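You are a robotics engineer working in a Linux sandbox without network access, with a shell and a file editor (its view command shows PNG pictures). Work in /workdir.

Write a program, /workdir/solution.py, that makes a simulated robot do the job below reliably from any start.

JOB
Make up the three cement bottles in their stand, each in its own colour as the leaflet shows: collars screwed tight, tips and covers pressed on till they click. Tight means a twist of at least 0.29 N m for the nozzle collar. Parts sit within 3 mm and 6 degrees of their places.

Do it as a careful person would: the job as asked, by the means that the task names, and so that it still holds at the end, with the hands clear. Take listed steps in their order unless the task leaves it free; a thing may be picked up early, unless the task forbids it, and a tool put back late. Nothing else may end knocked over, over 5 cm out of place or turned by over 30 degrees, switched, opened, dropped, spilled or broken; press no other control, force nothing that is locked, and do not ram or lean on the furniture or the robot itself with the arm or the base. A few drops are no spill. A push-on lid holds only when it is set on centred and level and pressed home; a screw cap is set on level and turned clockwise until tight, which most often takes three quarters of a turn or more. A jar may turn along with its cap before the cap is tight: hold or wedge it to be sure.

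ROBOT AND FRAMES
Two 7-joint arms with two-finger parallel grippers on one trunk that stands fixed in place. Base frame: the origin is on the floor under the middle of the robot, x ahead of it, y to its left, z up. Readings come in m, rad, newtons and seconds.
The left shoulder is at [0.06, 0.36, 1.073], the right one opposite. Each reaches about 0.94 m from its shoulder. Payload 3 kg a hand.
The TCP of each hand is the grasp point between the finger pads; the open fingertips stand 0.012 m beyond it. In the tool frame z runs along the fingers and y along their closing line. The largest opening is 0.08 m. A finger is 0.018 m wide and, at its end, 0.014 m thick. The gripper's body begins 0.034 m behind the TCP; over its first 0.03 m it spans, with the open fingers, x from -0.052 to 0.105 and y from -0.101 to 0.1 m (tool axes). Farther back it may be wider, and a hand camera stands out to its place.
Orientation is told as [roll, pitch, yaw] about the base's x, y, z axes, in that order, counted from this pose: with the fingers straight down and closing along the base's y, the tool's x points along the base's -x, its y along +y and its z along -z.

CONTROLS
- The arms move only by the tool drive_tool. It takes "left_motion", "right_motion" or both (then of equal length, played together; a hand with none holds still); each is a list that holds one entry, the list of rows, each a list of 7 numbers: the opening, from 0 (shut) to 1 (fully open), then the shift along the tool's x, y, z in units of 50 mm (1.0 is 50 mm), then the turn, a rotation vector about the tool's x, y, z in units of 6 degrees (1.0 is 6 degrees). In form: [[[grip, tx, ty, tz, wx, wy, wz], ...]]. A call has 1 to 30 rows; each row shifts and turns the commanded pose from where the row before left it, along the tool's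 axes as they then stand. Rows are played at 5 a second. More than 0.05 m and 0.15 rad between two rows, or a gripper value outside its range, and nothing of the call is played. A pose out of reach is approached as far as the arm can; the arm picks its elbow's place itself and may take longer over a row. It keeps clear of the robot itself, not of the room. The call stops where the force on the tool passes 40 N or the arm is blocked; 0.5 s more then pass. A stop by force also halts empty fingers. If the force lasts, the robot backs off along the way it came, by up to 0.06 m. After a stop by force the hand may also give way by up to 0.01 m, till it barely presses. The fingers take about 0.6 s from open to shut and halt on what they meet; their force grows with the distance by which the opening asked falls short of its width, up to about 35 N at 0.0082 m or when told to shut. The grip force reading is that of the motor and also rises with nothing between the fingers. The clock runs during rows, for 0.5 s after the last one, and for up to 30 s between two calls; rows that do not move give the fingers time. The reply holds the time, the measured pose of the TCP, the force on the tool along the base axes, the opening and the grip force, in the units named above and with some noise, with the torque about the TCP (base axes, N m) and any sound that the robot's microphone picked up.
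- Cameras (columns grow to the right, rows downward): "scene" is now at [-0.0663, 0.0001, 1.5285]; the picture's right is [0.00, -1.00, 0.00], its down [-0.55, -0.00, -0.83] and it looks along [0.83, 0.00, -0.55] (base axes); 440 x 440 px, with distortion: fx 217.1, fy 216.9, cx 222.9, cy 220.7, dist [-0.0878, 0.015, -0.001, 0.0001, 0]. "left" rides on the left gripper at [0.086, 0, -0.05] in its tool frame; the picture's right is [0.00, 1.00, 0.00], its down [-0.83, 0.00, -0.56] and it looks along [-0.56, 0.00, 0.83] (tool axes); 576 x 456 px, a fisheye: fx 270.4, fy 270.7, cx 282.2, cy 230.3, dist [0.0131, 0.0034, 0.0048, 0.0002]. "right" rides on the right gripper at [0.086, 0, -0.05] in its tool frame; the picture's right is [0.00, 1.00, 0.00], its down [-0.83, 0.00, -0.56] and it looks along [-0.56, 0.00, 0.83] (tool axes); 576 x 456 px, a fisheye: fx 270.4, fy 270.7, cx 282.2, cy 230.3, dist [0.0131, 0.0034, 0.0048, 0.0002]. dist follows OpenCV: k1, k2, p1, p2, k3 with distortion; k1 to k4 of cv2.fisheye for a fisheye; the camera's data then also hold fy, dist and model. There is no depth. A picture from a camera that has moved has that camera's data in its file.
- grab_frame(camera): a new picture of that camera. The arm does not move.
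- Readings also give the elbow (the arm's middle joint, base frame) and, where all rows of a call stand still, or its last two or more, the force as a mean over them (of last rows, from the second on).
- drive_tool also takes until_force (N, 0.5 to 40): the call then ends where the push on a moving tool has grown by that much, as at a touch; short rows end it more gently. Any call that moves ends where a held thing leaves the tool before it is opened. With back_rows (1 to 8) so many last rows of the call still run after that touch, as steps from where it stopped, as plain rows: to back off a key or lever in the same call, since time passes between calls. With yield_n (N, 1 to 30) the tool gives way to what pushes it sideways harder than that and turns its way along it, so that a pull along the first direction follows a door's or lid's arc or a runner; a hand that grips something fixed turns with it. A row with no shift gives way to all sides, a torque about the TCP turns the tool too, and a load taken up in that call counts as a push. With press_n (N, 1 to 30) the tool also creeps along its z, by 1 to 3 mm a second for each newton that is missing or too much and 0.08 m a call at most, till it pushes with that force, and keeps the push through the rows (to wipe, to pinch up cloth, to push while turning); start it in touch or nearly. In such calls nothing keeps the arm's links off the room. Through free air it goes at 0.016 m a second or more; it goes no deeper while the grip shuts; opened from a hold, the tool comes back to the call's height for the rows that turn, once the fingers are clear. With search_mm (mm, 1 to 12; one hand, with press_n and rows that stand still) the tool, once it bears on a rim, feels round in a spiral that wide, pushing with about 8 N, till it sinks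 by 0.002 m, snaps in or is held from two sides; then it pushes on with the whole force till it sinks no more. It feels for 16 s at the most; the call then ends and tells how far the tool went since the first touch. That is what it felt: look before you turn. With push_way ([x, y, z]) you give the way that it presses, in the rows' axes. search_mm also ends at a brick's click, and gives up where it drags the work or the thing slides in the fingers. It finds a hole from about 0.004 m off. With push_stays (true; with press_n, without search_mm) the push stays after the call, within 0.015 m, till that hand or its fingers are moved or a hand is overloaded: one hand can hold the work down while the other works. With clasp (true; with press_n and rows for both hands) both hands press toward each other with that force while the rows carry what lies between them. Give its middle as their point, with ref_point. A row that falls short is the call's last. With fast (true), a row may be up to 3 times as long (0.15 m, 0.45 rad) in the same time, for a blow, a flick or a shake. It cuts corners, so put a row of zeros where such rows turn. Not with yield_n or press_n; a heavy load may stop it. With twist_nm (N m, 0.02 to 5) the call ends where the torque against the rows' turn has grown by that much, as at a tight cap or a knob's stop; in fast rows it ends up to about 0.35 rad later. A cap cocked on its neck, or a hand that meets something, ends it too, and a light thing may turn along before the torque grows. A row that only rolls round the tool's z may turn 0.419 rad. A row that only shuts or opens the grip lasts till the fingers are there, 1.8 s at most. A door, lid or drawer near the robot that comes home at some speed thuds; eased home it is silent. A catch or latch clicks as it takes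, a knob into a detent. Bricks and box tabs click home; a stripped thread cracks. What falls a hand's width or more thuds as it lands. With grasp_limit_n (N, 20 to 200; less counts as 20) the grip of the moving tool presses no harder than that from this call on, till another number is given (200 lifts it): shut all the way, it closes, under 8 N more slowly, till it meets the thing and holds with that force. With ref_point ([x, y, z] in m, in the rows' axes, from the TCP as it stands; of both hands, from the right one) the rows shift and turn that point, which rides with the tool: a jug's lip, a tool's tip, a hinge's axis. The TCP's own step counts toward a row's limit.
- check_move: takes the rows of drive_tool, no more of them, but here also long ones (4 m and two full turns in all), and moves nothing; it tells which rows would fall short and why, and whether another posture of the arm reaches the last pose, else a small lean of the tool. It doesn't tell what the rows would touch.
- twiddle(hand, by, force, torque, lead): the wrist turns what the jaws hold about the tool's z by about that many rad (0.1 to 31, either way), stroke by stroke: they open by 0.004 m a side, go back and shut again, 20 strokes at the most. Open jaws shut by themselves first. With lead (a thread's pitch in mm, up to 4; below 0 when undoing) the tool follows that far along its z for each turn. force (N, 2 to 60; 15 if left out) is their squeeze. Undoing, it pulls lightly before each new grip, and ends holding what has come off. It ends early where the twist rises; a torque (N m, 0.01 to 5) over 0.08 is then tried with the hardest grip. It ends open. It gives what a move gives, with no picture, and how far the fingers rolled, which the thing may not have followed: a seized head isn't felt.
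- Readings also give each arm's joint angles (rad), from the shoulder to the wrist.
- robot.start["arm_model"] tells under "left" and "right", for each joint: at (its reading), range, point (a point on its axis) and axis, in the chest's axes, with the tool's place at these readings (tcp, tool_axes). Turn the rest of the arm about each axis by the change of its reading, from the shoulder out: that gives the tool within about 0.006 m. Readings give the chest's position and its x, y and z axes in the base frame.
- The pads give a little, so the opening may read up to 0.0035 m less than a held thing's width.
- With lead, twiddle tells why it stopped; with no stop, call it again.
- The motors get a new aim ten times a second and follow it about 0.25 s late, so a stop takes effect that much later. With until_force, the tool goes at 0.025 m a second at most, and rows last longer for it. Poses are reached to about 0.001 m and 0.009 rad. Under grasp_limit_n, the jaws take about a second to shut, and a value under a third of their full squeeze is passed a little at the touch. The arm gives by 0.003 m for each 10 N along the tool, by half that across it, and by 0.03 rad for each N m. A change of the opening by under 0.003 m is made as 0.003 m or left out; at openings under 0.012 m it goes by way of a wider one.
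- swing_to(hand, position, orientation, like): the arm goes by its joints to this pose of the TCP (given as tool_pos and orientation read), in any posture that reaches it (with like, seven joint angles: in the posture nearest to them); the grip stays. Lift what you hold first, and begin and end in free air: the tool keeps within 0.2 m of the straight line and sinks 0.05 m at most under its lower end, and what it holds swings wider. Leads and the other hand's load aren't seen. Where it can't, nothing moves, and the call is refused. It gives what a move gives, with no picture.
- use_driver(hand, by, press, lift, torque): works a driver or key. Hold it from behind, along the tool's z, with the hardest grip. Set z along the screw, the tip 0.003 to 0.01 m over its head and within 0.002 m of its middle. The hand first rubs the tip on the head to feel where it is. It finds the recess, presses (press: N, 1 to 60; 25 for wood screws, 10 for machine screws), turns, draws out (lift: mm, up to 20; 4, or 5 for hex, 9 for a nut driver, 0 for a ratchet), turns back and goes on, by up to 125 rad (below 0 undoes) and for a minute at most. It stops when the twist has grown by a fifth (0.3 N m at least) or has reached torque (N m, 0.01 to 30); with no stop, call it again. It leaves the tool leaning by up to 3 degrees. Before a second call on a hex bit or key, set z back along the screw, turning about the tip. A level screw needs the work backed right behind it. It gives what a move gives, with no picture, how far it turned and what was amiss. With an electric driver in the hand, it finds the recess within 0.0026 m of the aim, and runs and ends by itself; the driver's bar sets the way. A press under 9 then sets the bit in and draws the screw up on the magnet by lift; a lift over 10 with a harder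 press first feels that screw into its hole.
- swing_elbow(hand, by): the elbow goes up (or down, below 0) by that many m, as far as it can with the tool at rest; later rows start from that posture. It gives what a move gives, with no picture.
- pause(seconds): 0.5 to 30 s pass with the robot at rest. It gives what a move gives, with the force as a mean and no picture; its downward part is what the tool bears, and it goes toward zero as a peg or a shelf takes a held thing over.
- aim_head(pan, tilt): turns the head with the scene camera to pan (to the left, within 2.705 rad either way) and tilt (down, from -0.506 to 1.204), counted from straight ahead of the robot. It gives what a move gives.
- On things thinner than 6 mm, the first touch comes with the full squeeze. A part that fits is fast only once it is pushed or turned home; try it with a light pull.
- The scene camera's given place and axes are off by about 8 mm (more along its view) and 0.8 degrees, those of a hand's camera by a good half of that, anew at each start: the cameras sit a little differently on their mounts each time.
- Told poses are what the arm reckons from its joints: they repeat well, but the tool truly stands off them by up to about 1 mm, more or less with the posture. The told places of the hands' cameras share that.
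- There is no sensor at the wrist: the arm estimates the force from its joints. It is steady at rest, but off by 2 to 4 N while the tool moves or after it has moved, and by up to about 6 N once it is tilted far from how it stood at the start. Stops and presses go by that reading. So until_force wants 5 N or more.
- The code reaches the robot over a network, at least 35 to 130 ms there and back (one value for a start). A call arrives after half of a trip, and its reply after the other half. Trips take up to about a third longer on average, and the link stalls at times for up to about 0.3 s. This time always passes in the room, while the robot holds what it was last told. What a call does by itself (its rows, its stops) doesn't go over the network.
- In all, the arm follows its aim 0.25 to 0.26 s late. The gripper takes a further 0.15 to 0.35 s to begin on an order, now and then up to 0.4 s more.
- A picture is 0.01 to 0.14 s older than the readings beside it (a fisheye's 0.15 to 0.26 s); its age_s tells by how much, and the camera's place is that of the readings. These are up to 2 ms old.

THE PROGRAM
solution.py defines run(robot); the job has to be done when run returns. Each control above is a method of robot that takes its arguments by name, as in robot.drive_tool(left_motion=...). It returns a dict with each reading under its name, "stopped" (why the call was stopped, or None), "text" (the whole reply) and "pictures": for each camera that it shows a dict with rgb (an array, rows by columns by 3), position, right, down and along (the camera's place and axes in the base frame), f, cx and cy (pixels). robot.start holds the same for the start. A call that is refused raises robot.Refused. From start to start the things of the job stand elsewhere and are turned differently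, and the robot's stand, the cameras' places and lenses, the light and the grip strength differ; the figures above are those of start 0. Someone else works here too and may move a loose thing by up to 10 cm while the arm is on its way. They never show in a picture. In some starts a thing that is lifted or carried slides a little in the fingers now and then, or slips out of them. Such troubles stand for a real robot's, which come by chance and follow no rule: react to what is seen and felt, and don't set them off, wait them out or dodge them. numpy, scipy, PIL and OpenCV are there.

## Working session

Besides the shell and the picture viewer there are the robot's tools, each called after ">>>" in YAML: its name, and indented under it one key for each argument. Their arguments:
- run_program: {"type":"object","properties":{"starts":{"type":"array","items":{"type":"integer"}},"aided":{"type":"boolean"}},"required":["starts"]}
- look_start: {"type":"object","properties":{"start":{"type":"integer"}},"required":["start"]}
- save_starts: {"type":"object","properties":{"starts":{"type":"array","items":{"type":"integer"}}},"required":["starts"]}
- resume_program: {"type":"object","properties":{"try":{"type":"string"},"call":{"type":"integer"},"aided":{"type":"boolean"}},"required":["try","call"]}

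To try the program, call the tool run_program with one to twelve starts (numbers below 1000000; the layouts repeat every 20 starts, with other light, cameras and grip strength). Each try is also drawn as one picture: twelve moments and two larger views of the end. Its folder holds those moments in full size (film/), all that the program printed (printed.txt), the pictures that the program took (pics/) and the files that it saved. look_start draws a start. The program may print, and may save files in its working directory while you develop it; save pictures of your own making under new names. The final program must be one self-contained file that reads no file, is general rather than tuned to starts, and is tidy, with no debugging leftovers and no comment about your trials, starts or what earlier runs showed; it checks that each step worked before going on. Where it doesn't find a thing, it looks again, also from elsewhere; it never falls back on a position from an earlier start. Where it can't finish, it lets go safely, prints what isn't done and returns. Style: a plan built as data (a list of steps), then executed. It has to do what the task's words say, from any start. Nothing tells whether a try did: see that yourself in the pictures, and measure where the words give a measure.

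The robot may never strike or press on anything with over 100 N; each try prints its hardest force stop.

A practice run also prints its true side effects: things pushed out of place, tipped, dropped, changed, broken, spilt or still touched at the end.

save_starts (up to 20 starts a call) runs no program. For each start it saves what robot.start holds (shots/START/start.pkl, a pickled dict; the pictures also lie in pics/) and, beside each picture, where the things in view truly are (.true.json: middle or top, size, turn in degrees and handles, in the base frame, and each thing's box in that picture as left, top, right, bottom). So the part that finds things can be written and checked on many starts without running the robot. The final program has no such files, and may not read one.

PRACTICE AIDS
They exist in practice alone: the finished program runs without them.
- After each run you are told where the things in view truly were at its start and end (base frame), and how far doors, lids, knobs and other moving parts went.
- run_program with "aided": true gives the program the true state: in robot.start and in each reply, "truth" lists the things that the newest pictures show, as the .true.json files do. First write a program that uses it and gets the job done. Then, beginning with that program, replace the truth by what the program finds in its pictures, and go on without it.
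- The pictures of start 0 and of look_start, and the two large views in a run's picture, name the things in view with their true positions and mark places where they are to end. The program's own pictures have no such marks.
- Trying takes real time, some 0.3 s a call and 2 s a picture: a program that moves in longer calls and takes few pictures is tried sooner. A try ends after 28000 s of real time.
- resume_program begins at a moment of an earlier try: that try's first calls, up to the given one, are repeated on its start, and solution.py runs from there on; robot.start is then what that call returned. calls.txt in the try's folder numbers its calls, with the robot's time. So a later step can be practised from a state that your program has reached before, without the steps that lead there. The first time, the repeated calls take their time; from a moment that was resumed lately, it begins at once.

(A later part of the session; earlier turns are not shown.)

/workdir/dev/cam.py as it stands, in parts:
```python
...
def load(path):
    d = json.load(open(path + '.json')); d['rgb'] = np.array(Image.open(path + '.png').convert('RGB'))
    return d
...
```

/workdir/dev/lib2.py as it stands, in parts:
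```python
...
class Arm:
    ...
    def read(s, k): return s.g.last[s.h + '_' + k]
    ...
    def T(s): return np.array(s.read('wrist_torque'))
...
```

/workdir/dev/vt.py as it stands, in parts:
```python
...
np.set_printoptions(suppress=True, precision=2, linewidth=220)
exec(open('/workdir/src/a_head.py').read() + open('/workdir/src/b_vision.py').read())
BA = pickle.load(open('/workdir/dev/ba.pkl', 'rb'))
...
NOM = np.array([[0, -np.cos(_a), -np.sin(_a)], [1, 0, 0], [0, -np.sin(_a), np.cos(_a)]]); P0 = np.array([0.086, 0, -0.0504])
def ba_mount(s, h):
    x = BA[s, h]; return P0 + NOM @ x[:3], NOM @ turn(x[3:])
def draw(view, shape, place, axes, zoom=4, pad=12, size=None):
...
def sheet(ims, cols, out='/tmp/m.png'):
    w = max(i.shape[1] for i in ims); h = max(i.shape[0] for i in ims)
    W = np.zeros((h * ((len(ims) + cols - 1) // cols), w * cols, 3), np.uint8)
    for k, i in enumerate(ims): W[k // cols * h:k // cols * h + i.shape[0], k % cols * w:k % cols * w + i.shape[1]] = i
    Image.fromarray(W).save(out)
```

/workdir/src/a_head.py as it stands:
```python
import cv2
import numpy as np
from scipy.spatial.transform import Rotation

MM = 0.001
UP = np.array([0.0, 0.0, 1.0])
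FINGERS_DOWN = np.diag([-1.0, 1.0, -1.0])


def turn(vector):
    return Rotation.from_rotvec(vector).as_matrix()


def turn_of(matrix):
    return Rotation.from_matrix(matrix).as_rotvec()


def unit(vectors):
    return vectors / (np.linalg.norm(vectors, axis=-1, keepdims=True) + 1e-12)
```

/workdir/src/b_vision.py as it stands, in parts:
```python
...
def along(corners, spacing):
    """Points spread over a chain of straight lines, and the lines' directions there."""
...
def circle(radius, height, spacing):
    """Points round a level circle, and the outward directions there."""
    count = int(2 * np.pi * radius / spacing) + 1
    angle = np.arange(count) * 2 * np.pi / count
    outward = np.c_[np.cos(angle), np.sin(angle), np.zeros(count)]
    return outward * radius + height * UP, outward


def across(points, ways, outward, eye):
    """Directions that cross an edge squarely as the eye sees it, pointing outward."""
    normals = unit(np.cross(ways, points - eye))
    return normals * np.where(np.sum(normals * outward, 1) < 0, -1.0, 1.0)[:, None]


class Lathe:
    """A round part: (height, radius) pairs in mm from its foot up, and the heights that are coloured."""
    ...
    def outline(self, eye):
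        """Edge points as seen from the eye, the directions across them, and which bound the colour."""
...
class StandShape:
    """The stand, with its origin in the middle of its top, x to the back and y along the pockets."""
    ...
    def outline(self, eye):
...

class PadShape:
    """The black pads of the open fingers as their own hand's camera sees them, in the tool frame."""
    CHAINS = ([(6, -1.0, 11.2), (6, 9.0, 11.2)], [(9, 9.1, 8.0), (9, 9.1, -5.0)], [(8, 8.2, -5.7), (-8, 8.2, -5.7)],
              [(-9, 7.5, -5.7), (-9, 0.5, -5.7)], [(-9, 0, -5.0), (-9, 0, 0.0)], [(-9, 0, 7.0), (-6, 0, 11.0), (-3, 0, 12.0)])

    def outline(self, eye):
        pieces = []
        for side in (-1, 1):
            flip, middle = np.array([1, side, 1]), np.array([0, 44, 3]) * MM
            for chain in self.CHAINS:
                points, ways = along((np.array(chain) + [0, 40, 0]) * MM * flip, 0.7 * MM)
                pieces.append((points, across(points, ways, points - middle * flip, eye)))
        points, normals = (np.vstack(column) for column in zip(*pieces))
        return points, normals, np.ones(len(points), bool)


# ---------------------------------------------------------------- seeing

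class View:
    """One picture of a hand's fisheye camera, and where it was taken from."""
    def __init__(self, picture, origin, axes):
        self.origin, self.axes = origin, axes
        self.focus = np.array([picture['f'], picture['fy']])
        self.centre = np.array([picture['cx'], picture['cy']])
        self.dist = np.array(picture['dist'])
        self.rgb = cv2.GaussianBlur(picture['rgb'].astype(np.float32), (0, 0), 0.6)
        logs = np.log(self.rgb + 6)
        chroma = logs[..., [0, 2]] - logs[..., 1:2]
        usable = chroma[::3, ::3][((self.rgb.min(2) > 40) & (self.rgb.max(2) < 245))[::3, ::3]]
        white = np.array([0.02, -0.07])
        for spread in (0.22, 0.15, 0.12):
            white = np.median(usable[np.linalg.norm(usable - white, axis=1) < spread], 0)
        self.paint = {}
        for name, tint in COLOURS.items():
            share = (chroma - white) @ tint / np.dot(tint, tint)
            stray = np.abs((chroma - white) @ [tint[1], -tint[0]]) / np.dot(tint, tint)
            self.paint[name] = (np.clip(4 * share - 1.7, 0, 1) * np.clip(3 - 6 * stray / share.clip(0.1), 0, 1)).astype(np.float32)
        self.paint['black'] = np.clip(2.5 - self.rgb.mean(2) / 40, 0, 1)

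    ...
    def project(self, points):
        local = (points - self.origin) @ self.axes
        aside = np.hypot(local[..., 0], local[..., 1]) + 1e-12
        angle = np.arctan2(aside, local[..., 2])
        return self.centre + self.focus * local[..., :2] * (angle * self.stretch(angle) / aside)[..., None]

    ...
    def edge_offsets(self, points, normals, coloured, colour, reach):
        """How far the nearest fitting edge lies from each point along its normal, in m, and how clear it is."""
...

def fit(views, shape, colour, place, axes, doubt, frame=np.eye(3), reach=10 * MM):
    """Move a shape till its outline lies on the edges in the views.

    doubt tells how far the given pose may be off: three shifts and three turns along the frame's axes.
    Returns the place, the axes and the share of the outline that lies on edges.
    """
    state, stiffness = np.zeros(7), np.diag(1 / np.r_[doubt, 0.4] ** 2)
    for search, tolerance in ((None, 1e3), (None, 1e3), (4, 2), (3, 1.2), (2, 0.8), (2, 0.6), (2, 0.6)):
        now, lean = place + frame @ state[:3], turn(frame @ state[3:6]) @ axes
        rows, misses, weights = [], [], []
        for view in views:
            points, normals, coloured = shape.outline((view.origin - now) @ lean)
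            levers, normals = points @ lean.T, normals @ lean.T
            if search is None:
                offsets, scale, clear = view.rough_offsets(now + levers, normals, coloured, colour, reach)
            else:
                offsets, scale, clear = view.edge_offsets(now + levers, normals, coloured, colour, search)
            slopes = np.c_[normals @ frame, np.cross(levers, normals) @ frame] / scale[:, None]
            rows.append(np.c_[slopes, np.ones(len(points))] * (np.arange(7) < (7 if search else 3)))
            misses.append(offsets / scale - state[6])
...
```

```bash
cd /workdir; cat > dev/pad2.py <<'E'
exec(open('/workdir/dev/vt.py').read())
CAL = {s: pickle.load(open(f'runs/025_start{s}/cal.pkl', 'rb')) for s in range(4)}
print([(v['hand'], round(v['w'],3), v['p'].round(2).tolist()) for v in CAL[0]][:18])
ims=[]
for s in range(4):
    for h in ('left','right'):
        V=[v for v in CAL[s] if v['hand']==h and v['w']>0.079]
        c,C=ba_mount(s,h)
        v=V[3]
        view=View(v['pic'],c,C)
        im=view.rgb.copy(); im=(255*(im/255)**0.5)
        view.rgb=im
        P,N,_=PadShape().outline(c); px=view.project(P)
        for sl in (px[:,0]<288, px[:,0]>288):
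            q=px[sl]; m=q.mean(0).astype(int); lo=m-42; z=5
            crop=cv2.resize(im[lo[1]:lo[1]+84,lo[0]:lo[0]+84].astype(np.uint8),None,fx=z,fy=z,interpolation=cv2.INTER_CUBIC)
            for u,w in (q-lo+0.5)*z-0.5: cv2.circle(crop,(int(u*16),int(w*16)),16,(255,0,0),-1,cv2.LINE_AA,4)
            ims.append(crop)
sheet(ims,4)
E
python3 dev/pad2.py
```

```text
[('left', 0.08, [0.66, 0.36, 0.92]), ('left', 0.08, [0.7, 0.36, 0.86]), ('left', 0.08, [0.7, 0.36, 0.86]), ('left', 0.08, [0.7, 0.36, 0.86]), ('left', 0.08, [0.7, 0.36, 0.86]), ('left', 0.08, [0.68, 0.4, 0.85]), ('left', 0.08, [0.7, 0.32, 0.85]), ('left', 0.08, [0.67, 0.36, 0.88]), ('left', 0.04, [0.67, 0.36, 0.88]), ('left', 0.0, [0.67, 0.36, 0.88]), ('left', 0.08, [0.68, 0.06, 0.92]), ('left', 0.08, [0.72, 0.06, 0.86]), ('left', 0.08, [0.72, 0.06, 0.86]), ('left', 0.08, [0.72, 0.06, 0.86]), ('left', 0.08, [0.72, 0.06, 0.86]), ('left', 0.08, [0.7, 0.1, 0.85]), ('left', 0.08, [0.72, 0.02, 0.85]), ('left', 0.08, [0.69, 0.06, 0.88])]
```

View /tmp/m.png

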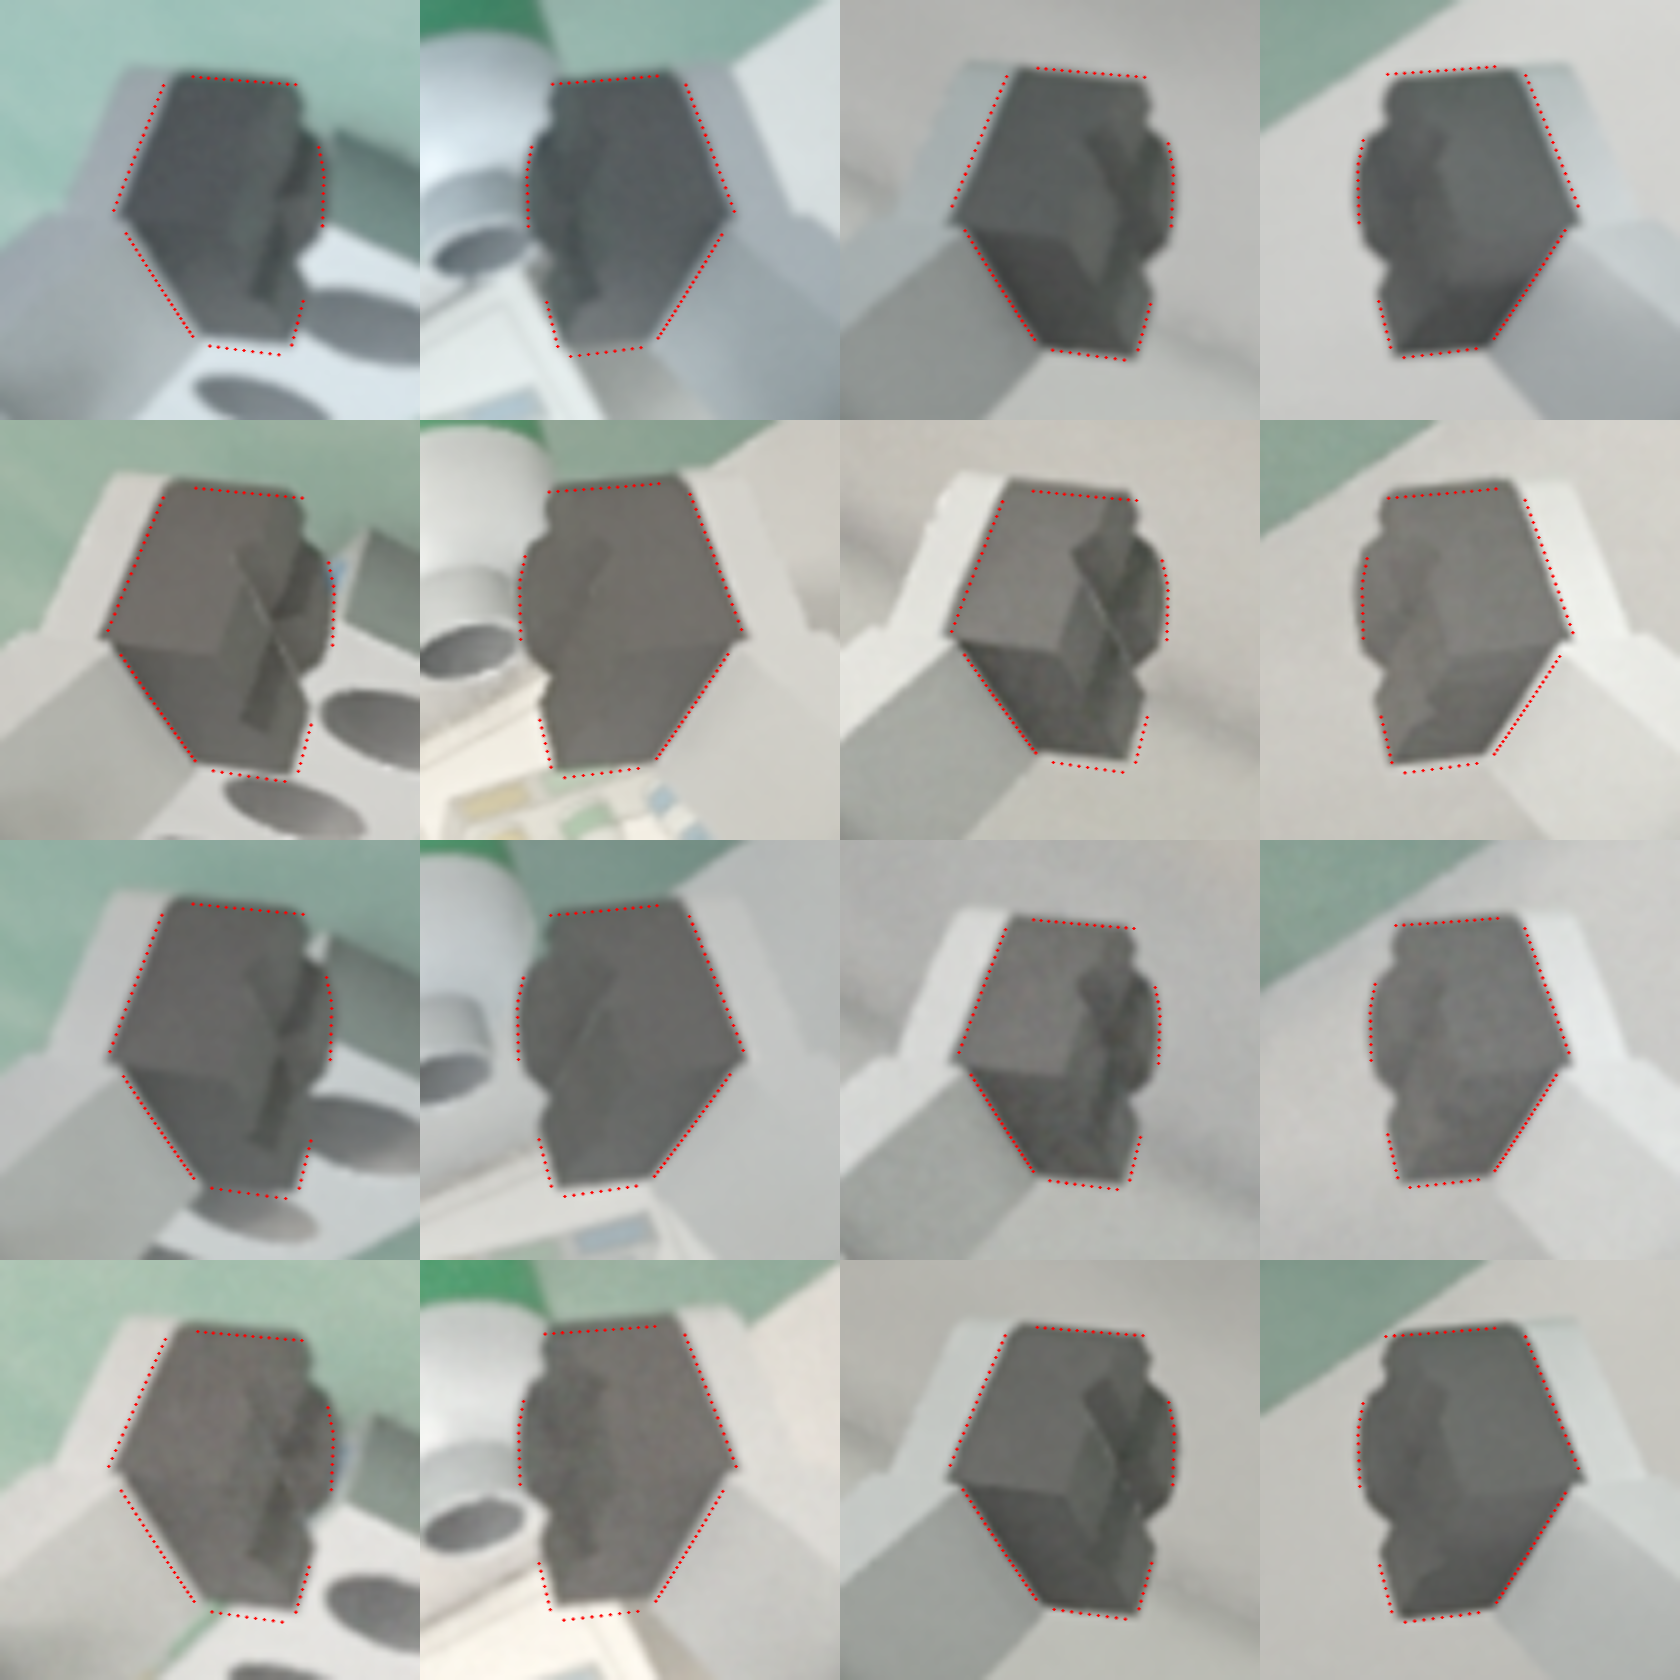

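```bash
cd /workdir; python3 - <<'E'
import re
s=open('src/b_vision.py').read()
s=s.replace("self.paint['black'] = np.clip(2.5 - self.rgb.mean(2) / 40, 0, 1)","self.paint['black'] = -logs.mean(2)")
open('src/b_vision.py','w').write(s)
E
cat > dev/pad3.py <<'E'
exec(open('/workdir/dev/vt.py').read())
CAL = {s: pickle.load(open(f'runs/025_start{s}/cal.pkl', 'rb')) for s in range(4)}
import sys
def chain_ids():
    ids=[]
    for side in (-1,1):
        for k,chain in enumerate(PadShape.CHAINS):
            pts,_=along(np.array(chain,float)*MM,0.7*MM); n=len(pts)
            ids+= [(k,0 if i<n/2 else 1) for i in range(n)]
    return np.array(ids)
ids=chain_ids()
tab=[]
E=[]
for s in range(4):
    for h in ('left','right'):
        V=[v for v in CAL[s] if v['hand']==h and v['w']>0.079]
        c,C=ba_mount(s,h)
        offs=[];fits=[]
        for v in V[::2]:
            view=View(v['pic'],c,C)
            P,N,col=PadShape().outline(c)
            o,sc,cl=view.edge_offsets(P,N,col,'black',4)
            o[cl<0.5]=np.nan; offs.append(o)
            view=View(v['pic'],P0,NOM)
            pl,ax,m=fit([view],PadShape(),'black',np.zeros(3),np.eye(3),[4*MM]*3+[0.005]*3,reach=12*MM)
            # pads at (pl,ax) for nominal camera -> camera in pad frame
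            c2=ax.T@(P0-pl); C2=ax.T@NOM
            # error of a ray hitting points
            def err(X):
                d=(X-c)@C; d2=(X-c2)@C2
                e=d2/d2[2]*d[2]-d
                return e[:2]/MM
            fits.append(np.r_[(c2-c)@NOM/MM,np.degrees(turn_of(C.T@C2)),err(np.zeros(3)),err(np.array([0,0,0.06])),m])
        offs=np.nanmedian(offs,0)/MM
        tab.append([np.nanmean(offs[(ids[:,0]==k)&(ids[:,1]==j)]) for k in range(len(PadShape.CHAINS)) for j in (0,1)])
        print(s,h[0],np.mean(fits,0),'sd',np.std(fits,0)[:6]); E.append(np.mean(fits,0))
print(np.array(tab)); print('mean',np.nanmean(tab,0)); print('E mean',np.mean(E,0),'\nE sd',np.std(E,0))
E
python3 dev/pad3.py 2>&1 | grep -v Warn
```

```text
0 l [-0.9   1.64  3.34 -0.11  0.42 -0.17  0.05 -0.37 -0.21 -1.76  0.67] sd [2.06 0.62 1.55 0.01 0.02 0.02]
0 r [ 0.07 -0.29 -0.23  0.02 -0.06  0.02  0.05  0.22  0.09  0.32  0.95] sd [0.06 0.04 0.04 0.02 0.03 0.03]
1 l [ 0.76  1.15  0.16  0.33 -0.27  0.18 -0.21 -0.45 -0.08 -0.34  0.97] sd [0.06 0.04 0.05 0.01 0.02 0.03]
1 r [ 0.14  0.85  0.21  0.01 -0.02 -0.03 -0.13 -0.72 -0.09 -0.8   0.83] sd [0.44 0.37 0.73 0.01 0.03 0.03]
2 l [ 0.78 -0.17  0.17 -0.35 -0.38  0.19 -0.06 -0.42  0.16 -0.67  0.98] sd [0.06 0.07 0.1  0.01 0.02 0.01]
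2 r [ 0.35  2.73  3.67  0.46 -0.24  0.21  0.16 -0.08  0.28 -1.31  0.53] sd [2.11 0.9  2.28 0.02 0.05 0.06]
3 l [-0.16 -0.09 -0.35 -0.42 -0.    0.13  0.28 -0.85  0.19 -0.96  0.98] sd [0.05 0.02 0.04 0.01 0.02 0.01]
3 r [-0.04 -0.1  -0.09 -0.1  -0.06  0.05  0.16 -0.12  0.19 -0.13  0.98] sd [0.07 0.07 0.18 0.01 0.03 0.03]
[[ 0.41  0.5  -0.25 -0.16 -0.5  -0.53 -0.67 -0.73 -0.03  0.02  0.27  0.34]
 [-0.24 -0.07 -0.29 -0.22  0.11  0.07  0.16  0.02  0.05  0.1   0.23  0.06]
 [ 0.54  0.69  0.39  0.45  0.13  0.13 -0.36 -0.45 -0.3  -0.28  0.01  0.08]
 [ 0.65  0.86  0.13  0.17 -0.29 -0.28 -0.66 -0.75 -0.1  -0.05  0.21  0.38]
 [ 0.42  0.54  0.09  0.16 -0.1  -0.12 -0.4  -0.46 -0.17 -0.15  0.14  0.17]
 [ 0.2   0.36  0.12  0.18  0.08  0.08 -0.15 -0.29 -0.17 -0.14  0.1   0.04]
 [ 0.7   0.86 -0.    0.07 -0.5  -0.54 -0.87 -0.93 -0.16 -0.11  0.23  0.37]
 [ 0.25  0.36 -0.    0.01  0.07  0.05 -0.1  -0.15  0.02  0.05  0.29  0.2 ]]
mean [ 0.37  0.51  0.02  0.08 -0.12 -0.14 -0.38 -0.47 -0.11 -0.07  0.19  0.2 ]
E mean [ 0.13  0.72  0.86 -0.02 -0.08  0.07  0.04 -0.35  0.07 -0.71  0.86] 
E sd [0.51 1.01 1.54 0.28 0.23 0.12 0.16 0.33 0.16 0.62 0.16]
```

```bash
cd /workdir; python3 - <<'E'
s=open('src/b_vision.py').read()
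old=s[s.index("class PadShape"):s.index("# ---------------------------------------------------------------- seeing")]
new='''class PadShape:
    """The black pad of one open finger as its own hand's camera sees it, in the tool frame."""
    CHAINS = ([(6, -1.0, 11.7), (6, 9.0, 11.8)], [(9, 9.15, 8.0), (9, 9.2, -4.5)], [(8, 8.4, -5.2), (-8, 8.4, -5.2)],
              [(-9, 7.5, -5.25), (-9, 0.5, -5.2)], [(-9, 0.1, -4.5), (-9, 0.1, 0.0)],
              [(-9, -0.2, 7.0), (-6, -0.2, 11.0), (-3, -0.2, 12.0)])

    def __init__(self, side):
        self.scale = np.array([1, side, 1]) * MM

    def outline(self, eye):
        chains = [along((np.array(chain) + [0, 40, 0]) * self.scale, 0.7 * MM) for chain in self.CHAINS]
        points, ways = (np.vstack(column) for column in zip(*chains))
        return points, across(points, ways, points - [0, 44, 3] * self.scale, eye), np.ones(len(points), bool)


'''
s=s.replace(old,new)
s=s.replace("def fit(views, shape, colour,","def fit(views, shapes, colour,")
s=s.replace("        for view in views:\n            points, normals, coloured = shape.outline","        for view, shape in product(views, shapes):\n            points, normals, coloured = shape.outline")
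s=s.replace('"""Move a shape till its outline lies on the edges in the views.','"""Move shapes, as one body, till their outlines lie on the edges in the views.')
open('src/b_vision.py','w').write(s)
s=open('src/a_head.py').read()
s="from itertools import product\n\n"+s
open('src/a_head.py','w').write(s)
s=open('dev/pad3.py').read()
s=s.replace("P,N,col=PadShape().outline(c)","P,N,col=[np.concatenate(x) for x in zip(PadShape(-1).outline(c),PadShape(1).outline(c))]")
s=s.replace("fit([view],PadShape(),","fit([view],[PadShape(-1),PadShape(1)],")
open('dev/pad3.py','w').write(s)
E
python3 dev/pad3.py 2>&1 | grep -v Warn
```

```text
0 l [-1.11 -0.34 -0.47 -0.13  0.41 -0.19  0.29 -0.13  0.05 -0.03  0.97] sd [0.05 0.03 0.04 0.02 0.02 0.02]
0 r [ 0.07 -0.62  0.02  0.01 -0.07  0.01  0.04  0.65  0.09  0.65  0.95] sd [0.06 0.03 0.03 0.01 0.03 0.02]
1 l [ 0.75  0.83  0.41  0.32 -0.28  0.16 -0.22 -0.03 -0.06 -0.03  0.98] sd [0.06 0.04 0.05 0.02 0.02 0.01]
1 r [ 0.43  0.26 -0.08  0.01 -0.03 -0.05 -0.42 -0.28 -0.37 -0.24  0.96] sd [0.07 0.04 0.09 0.01 0.02 0.02]
2 l [ 0.74 -0.48  0.39 -0.33 -0.36  0.17 -0.06  0.04  0.16 -0.29  0.98] sd [0.05 0.07 0.09 0.02 0.02 0.01]
2 r [ 0.75  0.72  0.07  0.42 -0.26  0.12 -0.21  0.19 -0.05  0.38  0.96] sd [0.05 0.07 0.13 0.02 0.03 0.01]
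3 l [-0.15 -0.39 -0.12 -0.41 -0.01  0.13  0.26 -0.43  0.18 -0.61  0.98] sd [0.04 0.01 0.03 0.01 0.02 0.01]
3 r [ 0.   -0.41  0.15 -0.09 -0.07  0.06  0.15  0.3   0.18  0.19  0.98] sd [0.07 0.07 0.18 0.01 0.03 0.02]
[[-0.01  0.05 -0.3  -0.25 -0.28 -0.32 -0.26 -0.3   0.08  0.12  0.09  0.16]
 [-0.67 -0.52 -0.34 -0.3   0.35  0.3   0.58  0.47  0.16  0.19  0.04 -0.12]
 [ 0.08  0.25  0.34  0.37  0.37  0.37  0.07  0.01 -0.2  -0.19 -0.18 -0.1 ]
 [ 0.22  0.4   0.08  0.08 -0.06 -0.05 -0.24 -0.3  -0.01  0.04  0.02  0.2 ]
 [-0.02  0.09  0.03  0.08  0.15  0.13  0.03 -0.   -0.06 -0.06 -0.05 -0.01]
 [-0.22 -0.09  0.07  0.1   0.3   0.29  0.27  0.14 -0.08 -0.05 -0.09 -0.13]
 [ 0.3   0.41 -0.05 -0.01 -0.28 -0.32 -0.46 -0.49 -0.05 -0.03  0.04  0.19]
 [-0.17 -0.09 -0.06 -0.06  0.3   0.27  0.32  0.29  0.12  0.14  0.11  0.03]]
mean [-0.06  0.06 -0.03  0.    0.1   0.08  0.04 -0.02 -0.01  0.02 -0.    0.03]
E mean [ 0.19 -0.05  0.05 -0.02 -0.08  0.05 -0.02  0.04  0.02  0.    0.97] 
E sd [0.6  0.54 0.27 0.27 0.22 0.11 0.24 0.32 0.17 0.37 0.01]
```

```bash
cd /workdir; cat >> dev/vt.py <<'E'
def pad_mount(pic):
    pl, ax, m = fit([View(pic, P0, NOM)], [PadShape(-1), PadShape(1)], 'black', np.zeros(3), np.eye(3), [4 * MM] * 3 + [0.005] * 3, reach=12 * MM)
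    return ax.T @ (P0 - pl), ax.T @ NOM
def mkview(v, mount): return View(v['pic'], v['p'] + v['R'] @ mount[0], v['R'] @ mount[1])
PROF = dict(
 bottle=Lathe([(0,19.5),(1.5,21),(52,21),(56,20),(60,16.5),(63,11),(64,9),(76,9)], (30,48)),
 collar=Lathe([(0,13),(14,13),(17,6),(24,6),(24.1,2.8),(30,2.8)]),
 tip=Lathe([(0,6),(11,6),(11.1,3.7),(33,1.2)]),
 cover=Lathe([(0,6.5),(23,6.5),(26,6.2),(28,2.7)]))
TRUE = {('bottle','blue'):(0.72,0.385,0.728),('bottle','green'):(0.81,0.33,0.728),('bottle','yellow'):(0.81,0.435,0.728),
 ('collar','green'):(0.83,-0.185,0.728),('collar','yellow'):(0.83,-0.245,0.728),('collar','blue'):(0.83,-0.305,0.728),
 ('tip','yellow'):(0.75,-0.185,0.736),('tip','blue'):(0.75,-0.235,0.736),('tip','green'):(0.75,-0.285,0.736),
 ('cover','yellow'):(0.68,-0.185,0.736),('cover','green'):(0.68,-0.235,0.736),('cover','blue'):(0.68,-0.285,0.736)}
E
cat > dev/part1.py <<'E'
exec(open('/workdir/dev/vt.py').read())
import sys
s=int(sys.argv[1]); CAL=pickle.load(open(f'runs/025_start{s}/cal.pkl', 'rb'))
for i,v in enumerate(CAL): print(i,v['hand'],round(v['w'],3),v['p'].round(3),np.degrees(Rotation.from_matrix(v['R']@FINGERS_DOWN).as_euler('xyz')).round(0))
sheet([v['pic']['rgb'][::2,::2] for v in CAL],6)
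E
python3 dev/part1.py 0
```

```text
0 left 0.08 [0.66 0.36 0.92] [0. 0. 0.]
1 left 0.08 [0.7  0.36 0.86] [0. 0. 0.]
2 left 0.08 [0.7  0.36 0.86] [-0.  0. 50.]
3 left 0.08 [0.7  0.36 0.86] [  0.  -0. -50.]
4 left 0.08 [0.7  0.36 0.86] [   0.    0. -110.]
5 left 0.08 [0.68 0.4  0.85] [ -0. -23.  -0.]
6 left 0.08 [0.7  0.32 0.85] [  0. -23.  20.]
7 left 0.08 [0.67 0.36 0.88] [ 0. 12.  0.]
8 left 0.04 [0.67 0.36 0.88] [ 0. 12.  0.]
9 left 0.0 [0.67 0.36 0.88] [ 0. 12.  0.]
10 left 0.08 [0.68 0.06 0.92] [-0.  0.  0.]
11 left 0.08 [0.72 0.06 0.86] [0. 0. 0.]
12 left 0.08 [0.72 0.06 0.86] [ 0.  0. 50.]
13 left 0.08 [0.72 0.06 0.86] [  0.   0. -50.]
14 left 0.08 [0.72 0.06 0.86] [  -0.   -0. -110.]
15 left 0.08 [0.7  0.1  0.85] [  0. -23.   0.]
16 left 0.08 [0.72 0.02 0.85] [  0. -23.  20.]
17 left 0.08 [0.69 0.06 0.88] [-0. 11.  0.]
18 right 0.08 [ 0.7  -0.24  0.92] [0. 0. 0.]
19 right 0.08 [ 0.74 -0.24  0.86] [0. 0. 0.]
20 right 0.08 [ 0.74 -0.24  0.86] [ 0. -0. 50.]
21 right 0.08 [ 0.74 -0.24  0.86] [  0.   0. -50.]
22 right 0.08 [ 0.74 -0.24  0.86] [  0.  -0. 110.]
23 right 0.08 [ 0.72 -0.2   0.85] [  0. -23.   0.]
24 right 0.08 [ 0.74 -0.28  0.85] [  0. -23.  20.]
25 right 0.08 [ 0.71 -0.24  0.88] [ 0. 11. -0.]
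26 right 0.04 [ 0.71 -0.24  0.88] [ 0. 11. -0.]
27 right 0.0 [ 0.71 -0.24  0.88] [ 0. 11. -0.]
28 right 0.08 [ 0.66 -0.02  0.92] [-0.  0. -0.]
29 right 0.08 [ 0.7  -0.02  0.86] [-0.  0. -0.]
30 right 0.08 [ 0.7  -0.02  0.86] [ 0.  0. 50.]
31 right 0.08 [ 0.7  -0.02  0.86] [  0.   0. -50.]
32 right 0.08 [ 0.7  -0.02  0.86] [ -0.   0. 110.]
33 right 0.08 [0.68 0.02 0.85] [  0. -23.   0.]
34 right 0.08 [ 0.7  -0.06  0.85] [ -0. -23.  20.]
35 right 0.08 [ 0.67 -0.02  0.88] [-0. 12.  0.]
```

View /tmp/m.png

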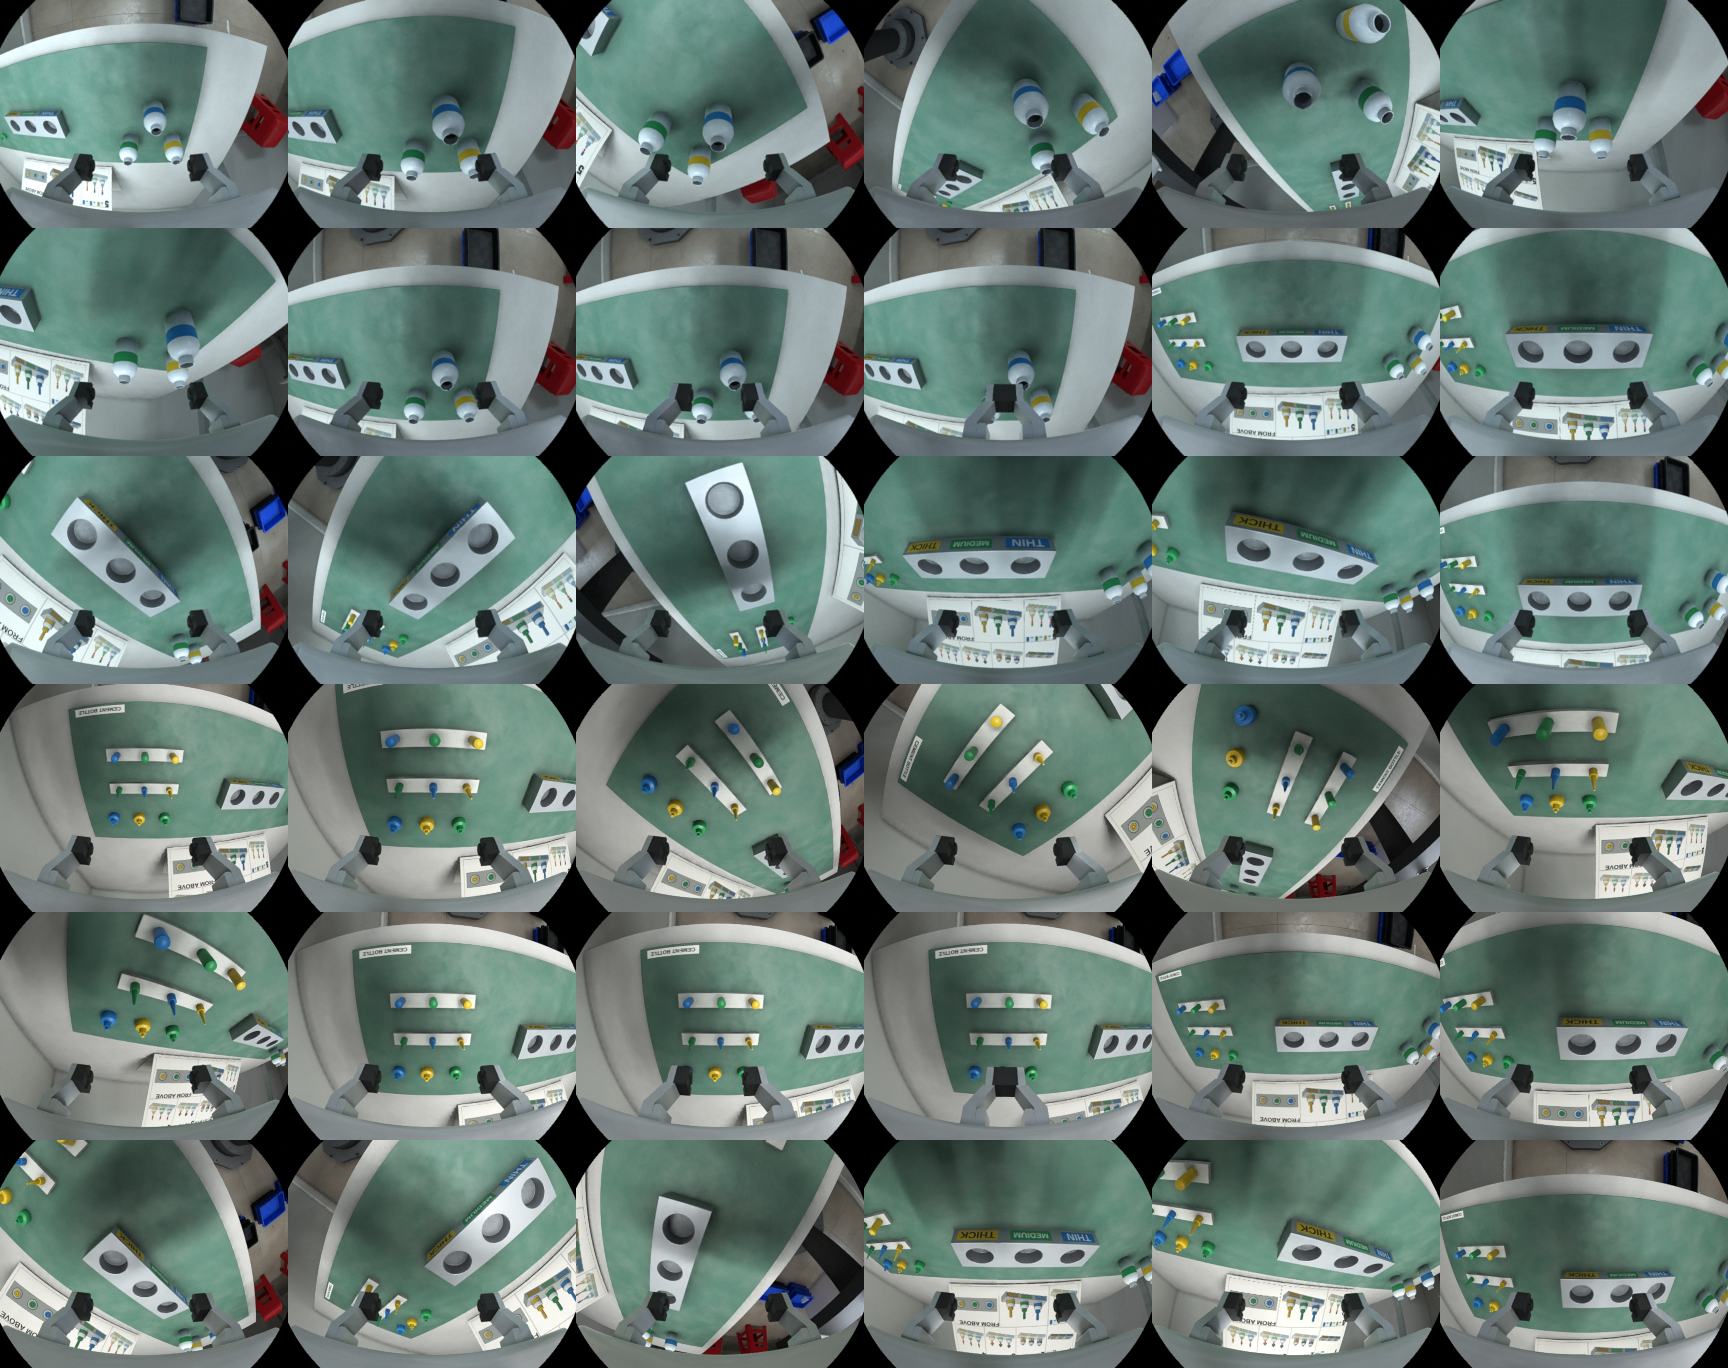

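```bash
cd /workdir; cat > dev/part2.py <<'E'
exec(open('/workdir/dev/vt.py').read())
import sys
rng=np.random.default_rng(0)
ims=[]
for s in range(4):
    CAL=pickle.load(open(f'runs/025_start{s}/cal.pkl', 'rb'))
    M={'left':pad_mount(CAL[0]['pic']),'right':pad_mount(CAL[18]['pic'])}
    W={i:mkview(CAL[i],M[CAL[i]['hand']]) for i in (5,6,23,24,11,15,16,29,33,34)}
    for (k,c),p in TRUE.items():
        vs=[W[5],W[6]] if k=='bottle' else [W[23],W[24]]
        t=time.time()
        pl,ax,m=fit(vs,[PROF[k]],c,np.array(p)+rng.normal(0,0.002,3),np.eye(3),[5*MM]*3+[1e-4,1e-4,1e-6])
        print(s,k,c,(pl-p)/MM,round(m,2),round(time.time()-t,2))
        if s==int(sys.argv[1]): ims+=[draw(v,PROF[k],pl,ax,size=280) for v in vs]
    for vs in ([W[11]],[W[15],W[16]],[W[29]],[W[33],W[34]]):
        p=np.array([0.755,0.055,0.756])
        pl,ax,m=fit(vs,[StandShape([-1,0,1])],None,p+rng.normal(0,0.002,3),turn([0,0,0.02]),[5*MM]*3+[1e-5,1e-5,0.05])
        print(s,'stand',(pl-p)/MM,np.degrees(turn_of(ax)),round(m,2))
sheet(ims,6)
E
python3 dev/part2.py 1
```

```text
0 bottle blue [-0.11 -0.02 -0.46] 0.65 0.31
0 bottle green [ 0.06  0.82 -0.39] 0.65 0.28
0 bottle yellow [ 0.74  0.97 -0.81] 0.56 0.28
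0 collar green [-0.4  -0.61 -0.82] 0.8 0.16
0 collar yellow [-0.92 -0.1  -0.38] 0.93 0.16
0 collar blue [-0.98  0.12 -0.47] 0.92 0.15
0 tip yellow [ 0.13 -0.03 -0.29] 0.79 0.18
0 tip blue [-0.29 -0.06 -0.1 ] 0.91 0.2
0 tip green [-0.66  0.17 -0.01] 0.91 0.17
0 cover yellow [ 0.26  0.36 -0.2 ] 0.72 0.23
0 cover green [ 0.09  0.23 -0.05] 0.73 0.25
0 cover blue [-0.33  0.32 -0.26] 0.68 0.3
0 stand [ 0.36  0.67 -1.5 ] [ 0.   -0.    0.26] 1.0
0 stand [ 0.19  0.1  -1.31] [0.   0.   0.33] 0.98
0 stand [ 0.08 -0.06 -1.79] [ 0.    0.   -0.09] 1.0
0 stand [ 0.78  0.17 -1.57] [-0.    0.   -0.13] 1.0
1 bottle blue [-0.42 -0.34 -0.63] 0.72 0.27
1 bottle green [-0.51 -0.53 -1.17] 0.69 0.27
1 bottle yellow [-0.32 -0.62 -1.33] 0.62 0.27
1 collar green [-0.42  0.3  -0.33] 0.86 0.16
1 collar yellow [-0.72  0.73 -0.08] 0.93 0.16
1 collar blue [-0.22  0.79 -0.45] 0.89 0.18
1 tip yellow [-0.4   0.35  0.47] 0.9 0.2
1 tip blue [-0.31  0.51  0.41] 0.86 0.17
1 tip green [-0.05  0.71  0.2 ] 0.98 0.19
1 cover yellow [-0.23  0.07  0.62] 0.89 0.25
1 cover green [-0.    0.56  0.09] 0.87 0.24
1 cover blue [ 0.15  0.67 -0.01] 0.82 0.24
1 stand [-0.43 -0.35 -1.43] [-0.    0.    0.08] 0.99
1 stand [-0.24 -0.35 -1.21] [-0.    0.    0.03] 0.97
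1 stand [-0.24  0.68 -0.86] [0. 0. 0.] 1.0
1 stand [-0.68  0.48 -0.46] [-0.    0.    0.09] 0.98
2 bottle blue [ 1.76 -0.62  0.39] 0.67 0.29
2 bottle green [ 1.26 -1.7   1.11] 0.62 0.32
2 bottle yellow [ 2.28 -1.18  1.16] 0.65 0.3
2 collar green [ 1.01 -1.12 -1.04] 0.85 0.16
2 collar yellow [-0.16 -1.1  -0.71] 0.92 0.16
2 collar blue [-0.71 -1.05 -0.41] 0.94 0.17
2 tip yellow [ 0.81 -0.49  0.04] 0.94 0.2
2 tip blue [ 0.42 -0.71  0.17] 0.95 0.17
2 tip green [-0.03 -0.7   0.35] 0.88 0.14
2 cover yellow [ 0.7  -0.02  0.32] 0.9 0.17
2 cover green [ 0.41 -0.33  0.37] 0.83 0.26
2 cover blue [-0.09 -0.38  0.55] 0.72 0.25
2 stand [ 1.01 -1.24  0.31] [-0.   -0.   -0.36] 0.99
2 stand [ 0.64 -1.67  0.5 ] [-0.   -0.   -0.34] 0.95
2 stand [ 0.81 -0.65 -1.1 ] [ 0.    0.   -0.28] 1.0
2 stand [ 0.97 -0.13 -0.95] [ 0.    0.   -0.23] 0.99
3 bottle blue [ 0.37 -0.74  0.24] 0.65 0.3
3 bottle green [-0.04 -0.85  0.98] 0.63 0.29
3 bottle yellow [ 1.28 -0.86  0.57] 0.61 0.31
3 collar green [ 0.99 -0.52 -1.14] 0.87 0.16
3 collar yellow [ 0.78 -0.49 -0.9 ] 0.94 0.16
3 collar blue [ 0.83 -0.63 -0.73] 0.91 0.14
3 tip yellow [ 0.44 -0.54 -0.26] 0.94 0.15
3 tip blue [ 0.86 -0.6  -0.53] 0.92 0.21
3 tip green [ 0.96 -0.77 -0.41] 0.97 0.21
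3 cover yellow [ 0.43 -0.7  -0.35] 0.85 0.25
3 cover green [ 0.66 -0.57 -0.52] 0.82 0.23
3 cover blue [ 0.75 -0.69 -0.23] 0.76 0.26
3 stand [ 0.31 -0.51 -0.45] [-0.   -0.    0.09] 1.0
3 stand [-0.16 -0.37  0.06] [-0.   0.   0.1] 0.94
3 stand [ 0.55 -0.46 -0.79] [ 0.   -0.    0.03] 1.0
3 stand [ 0.74 -0.59 -0.67] [-0.    0.    0.15] 0.99
```

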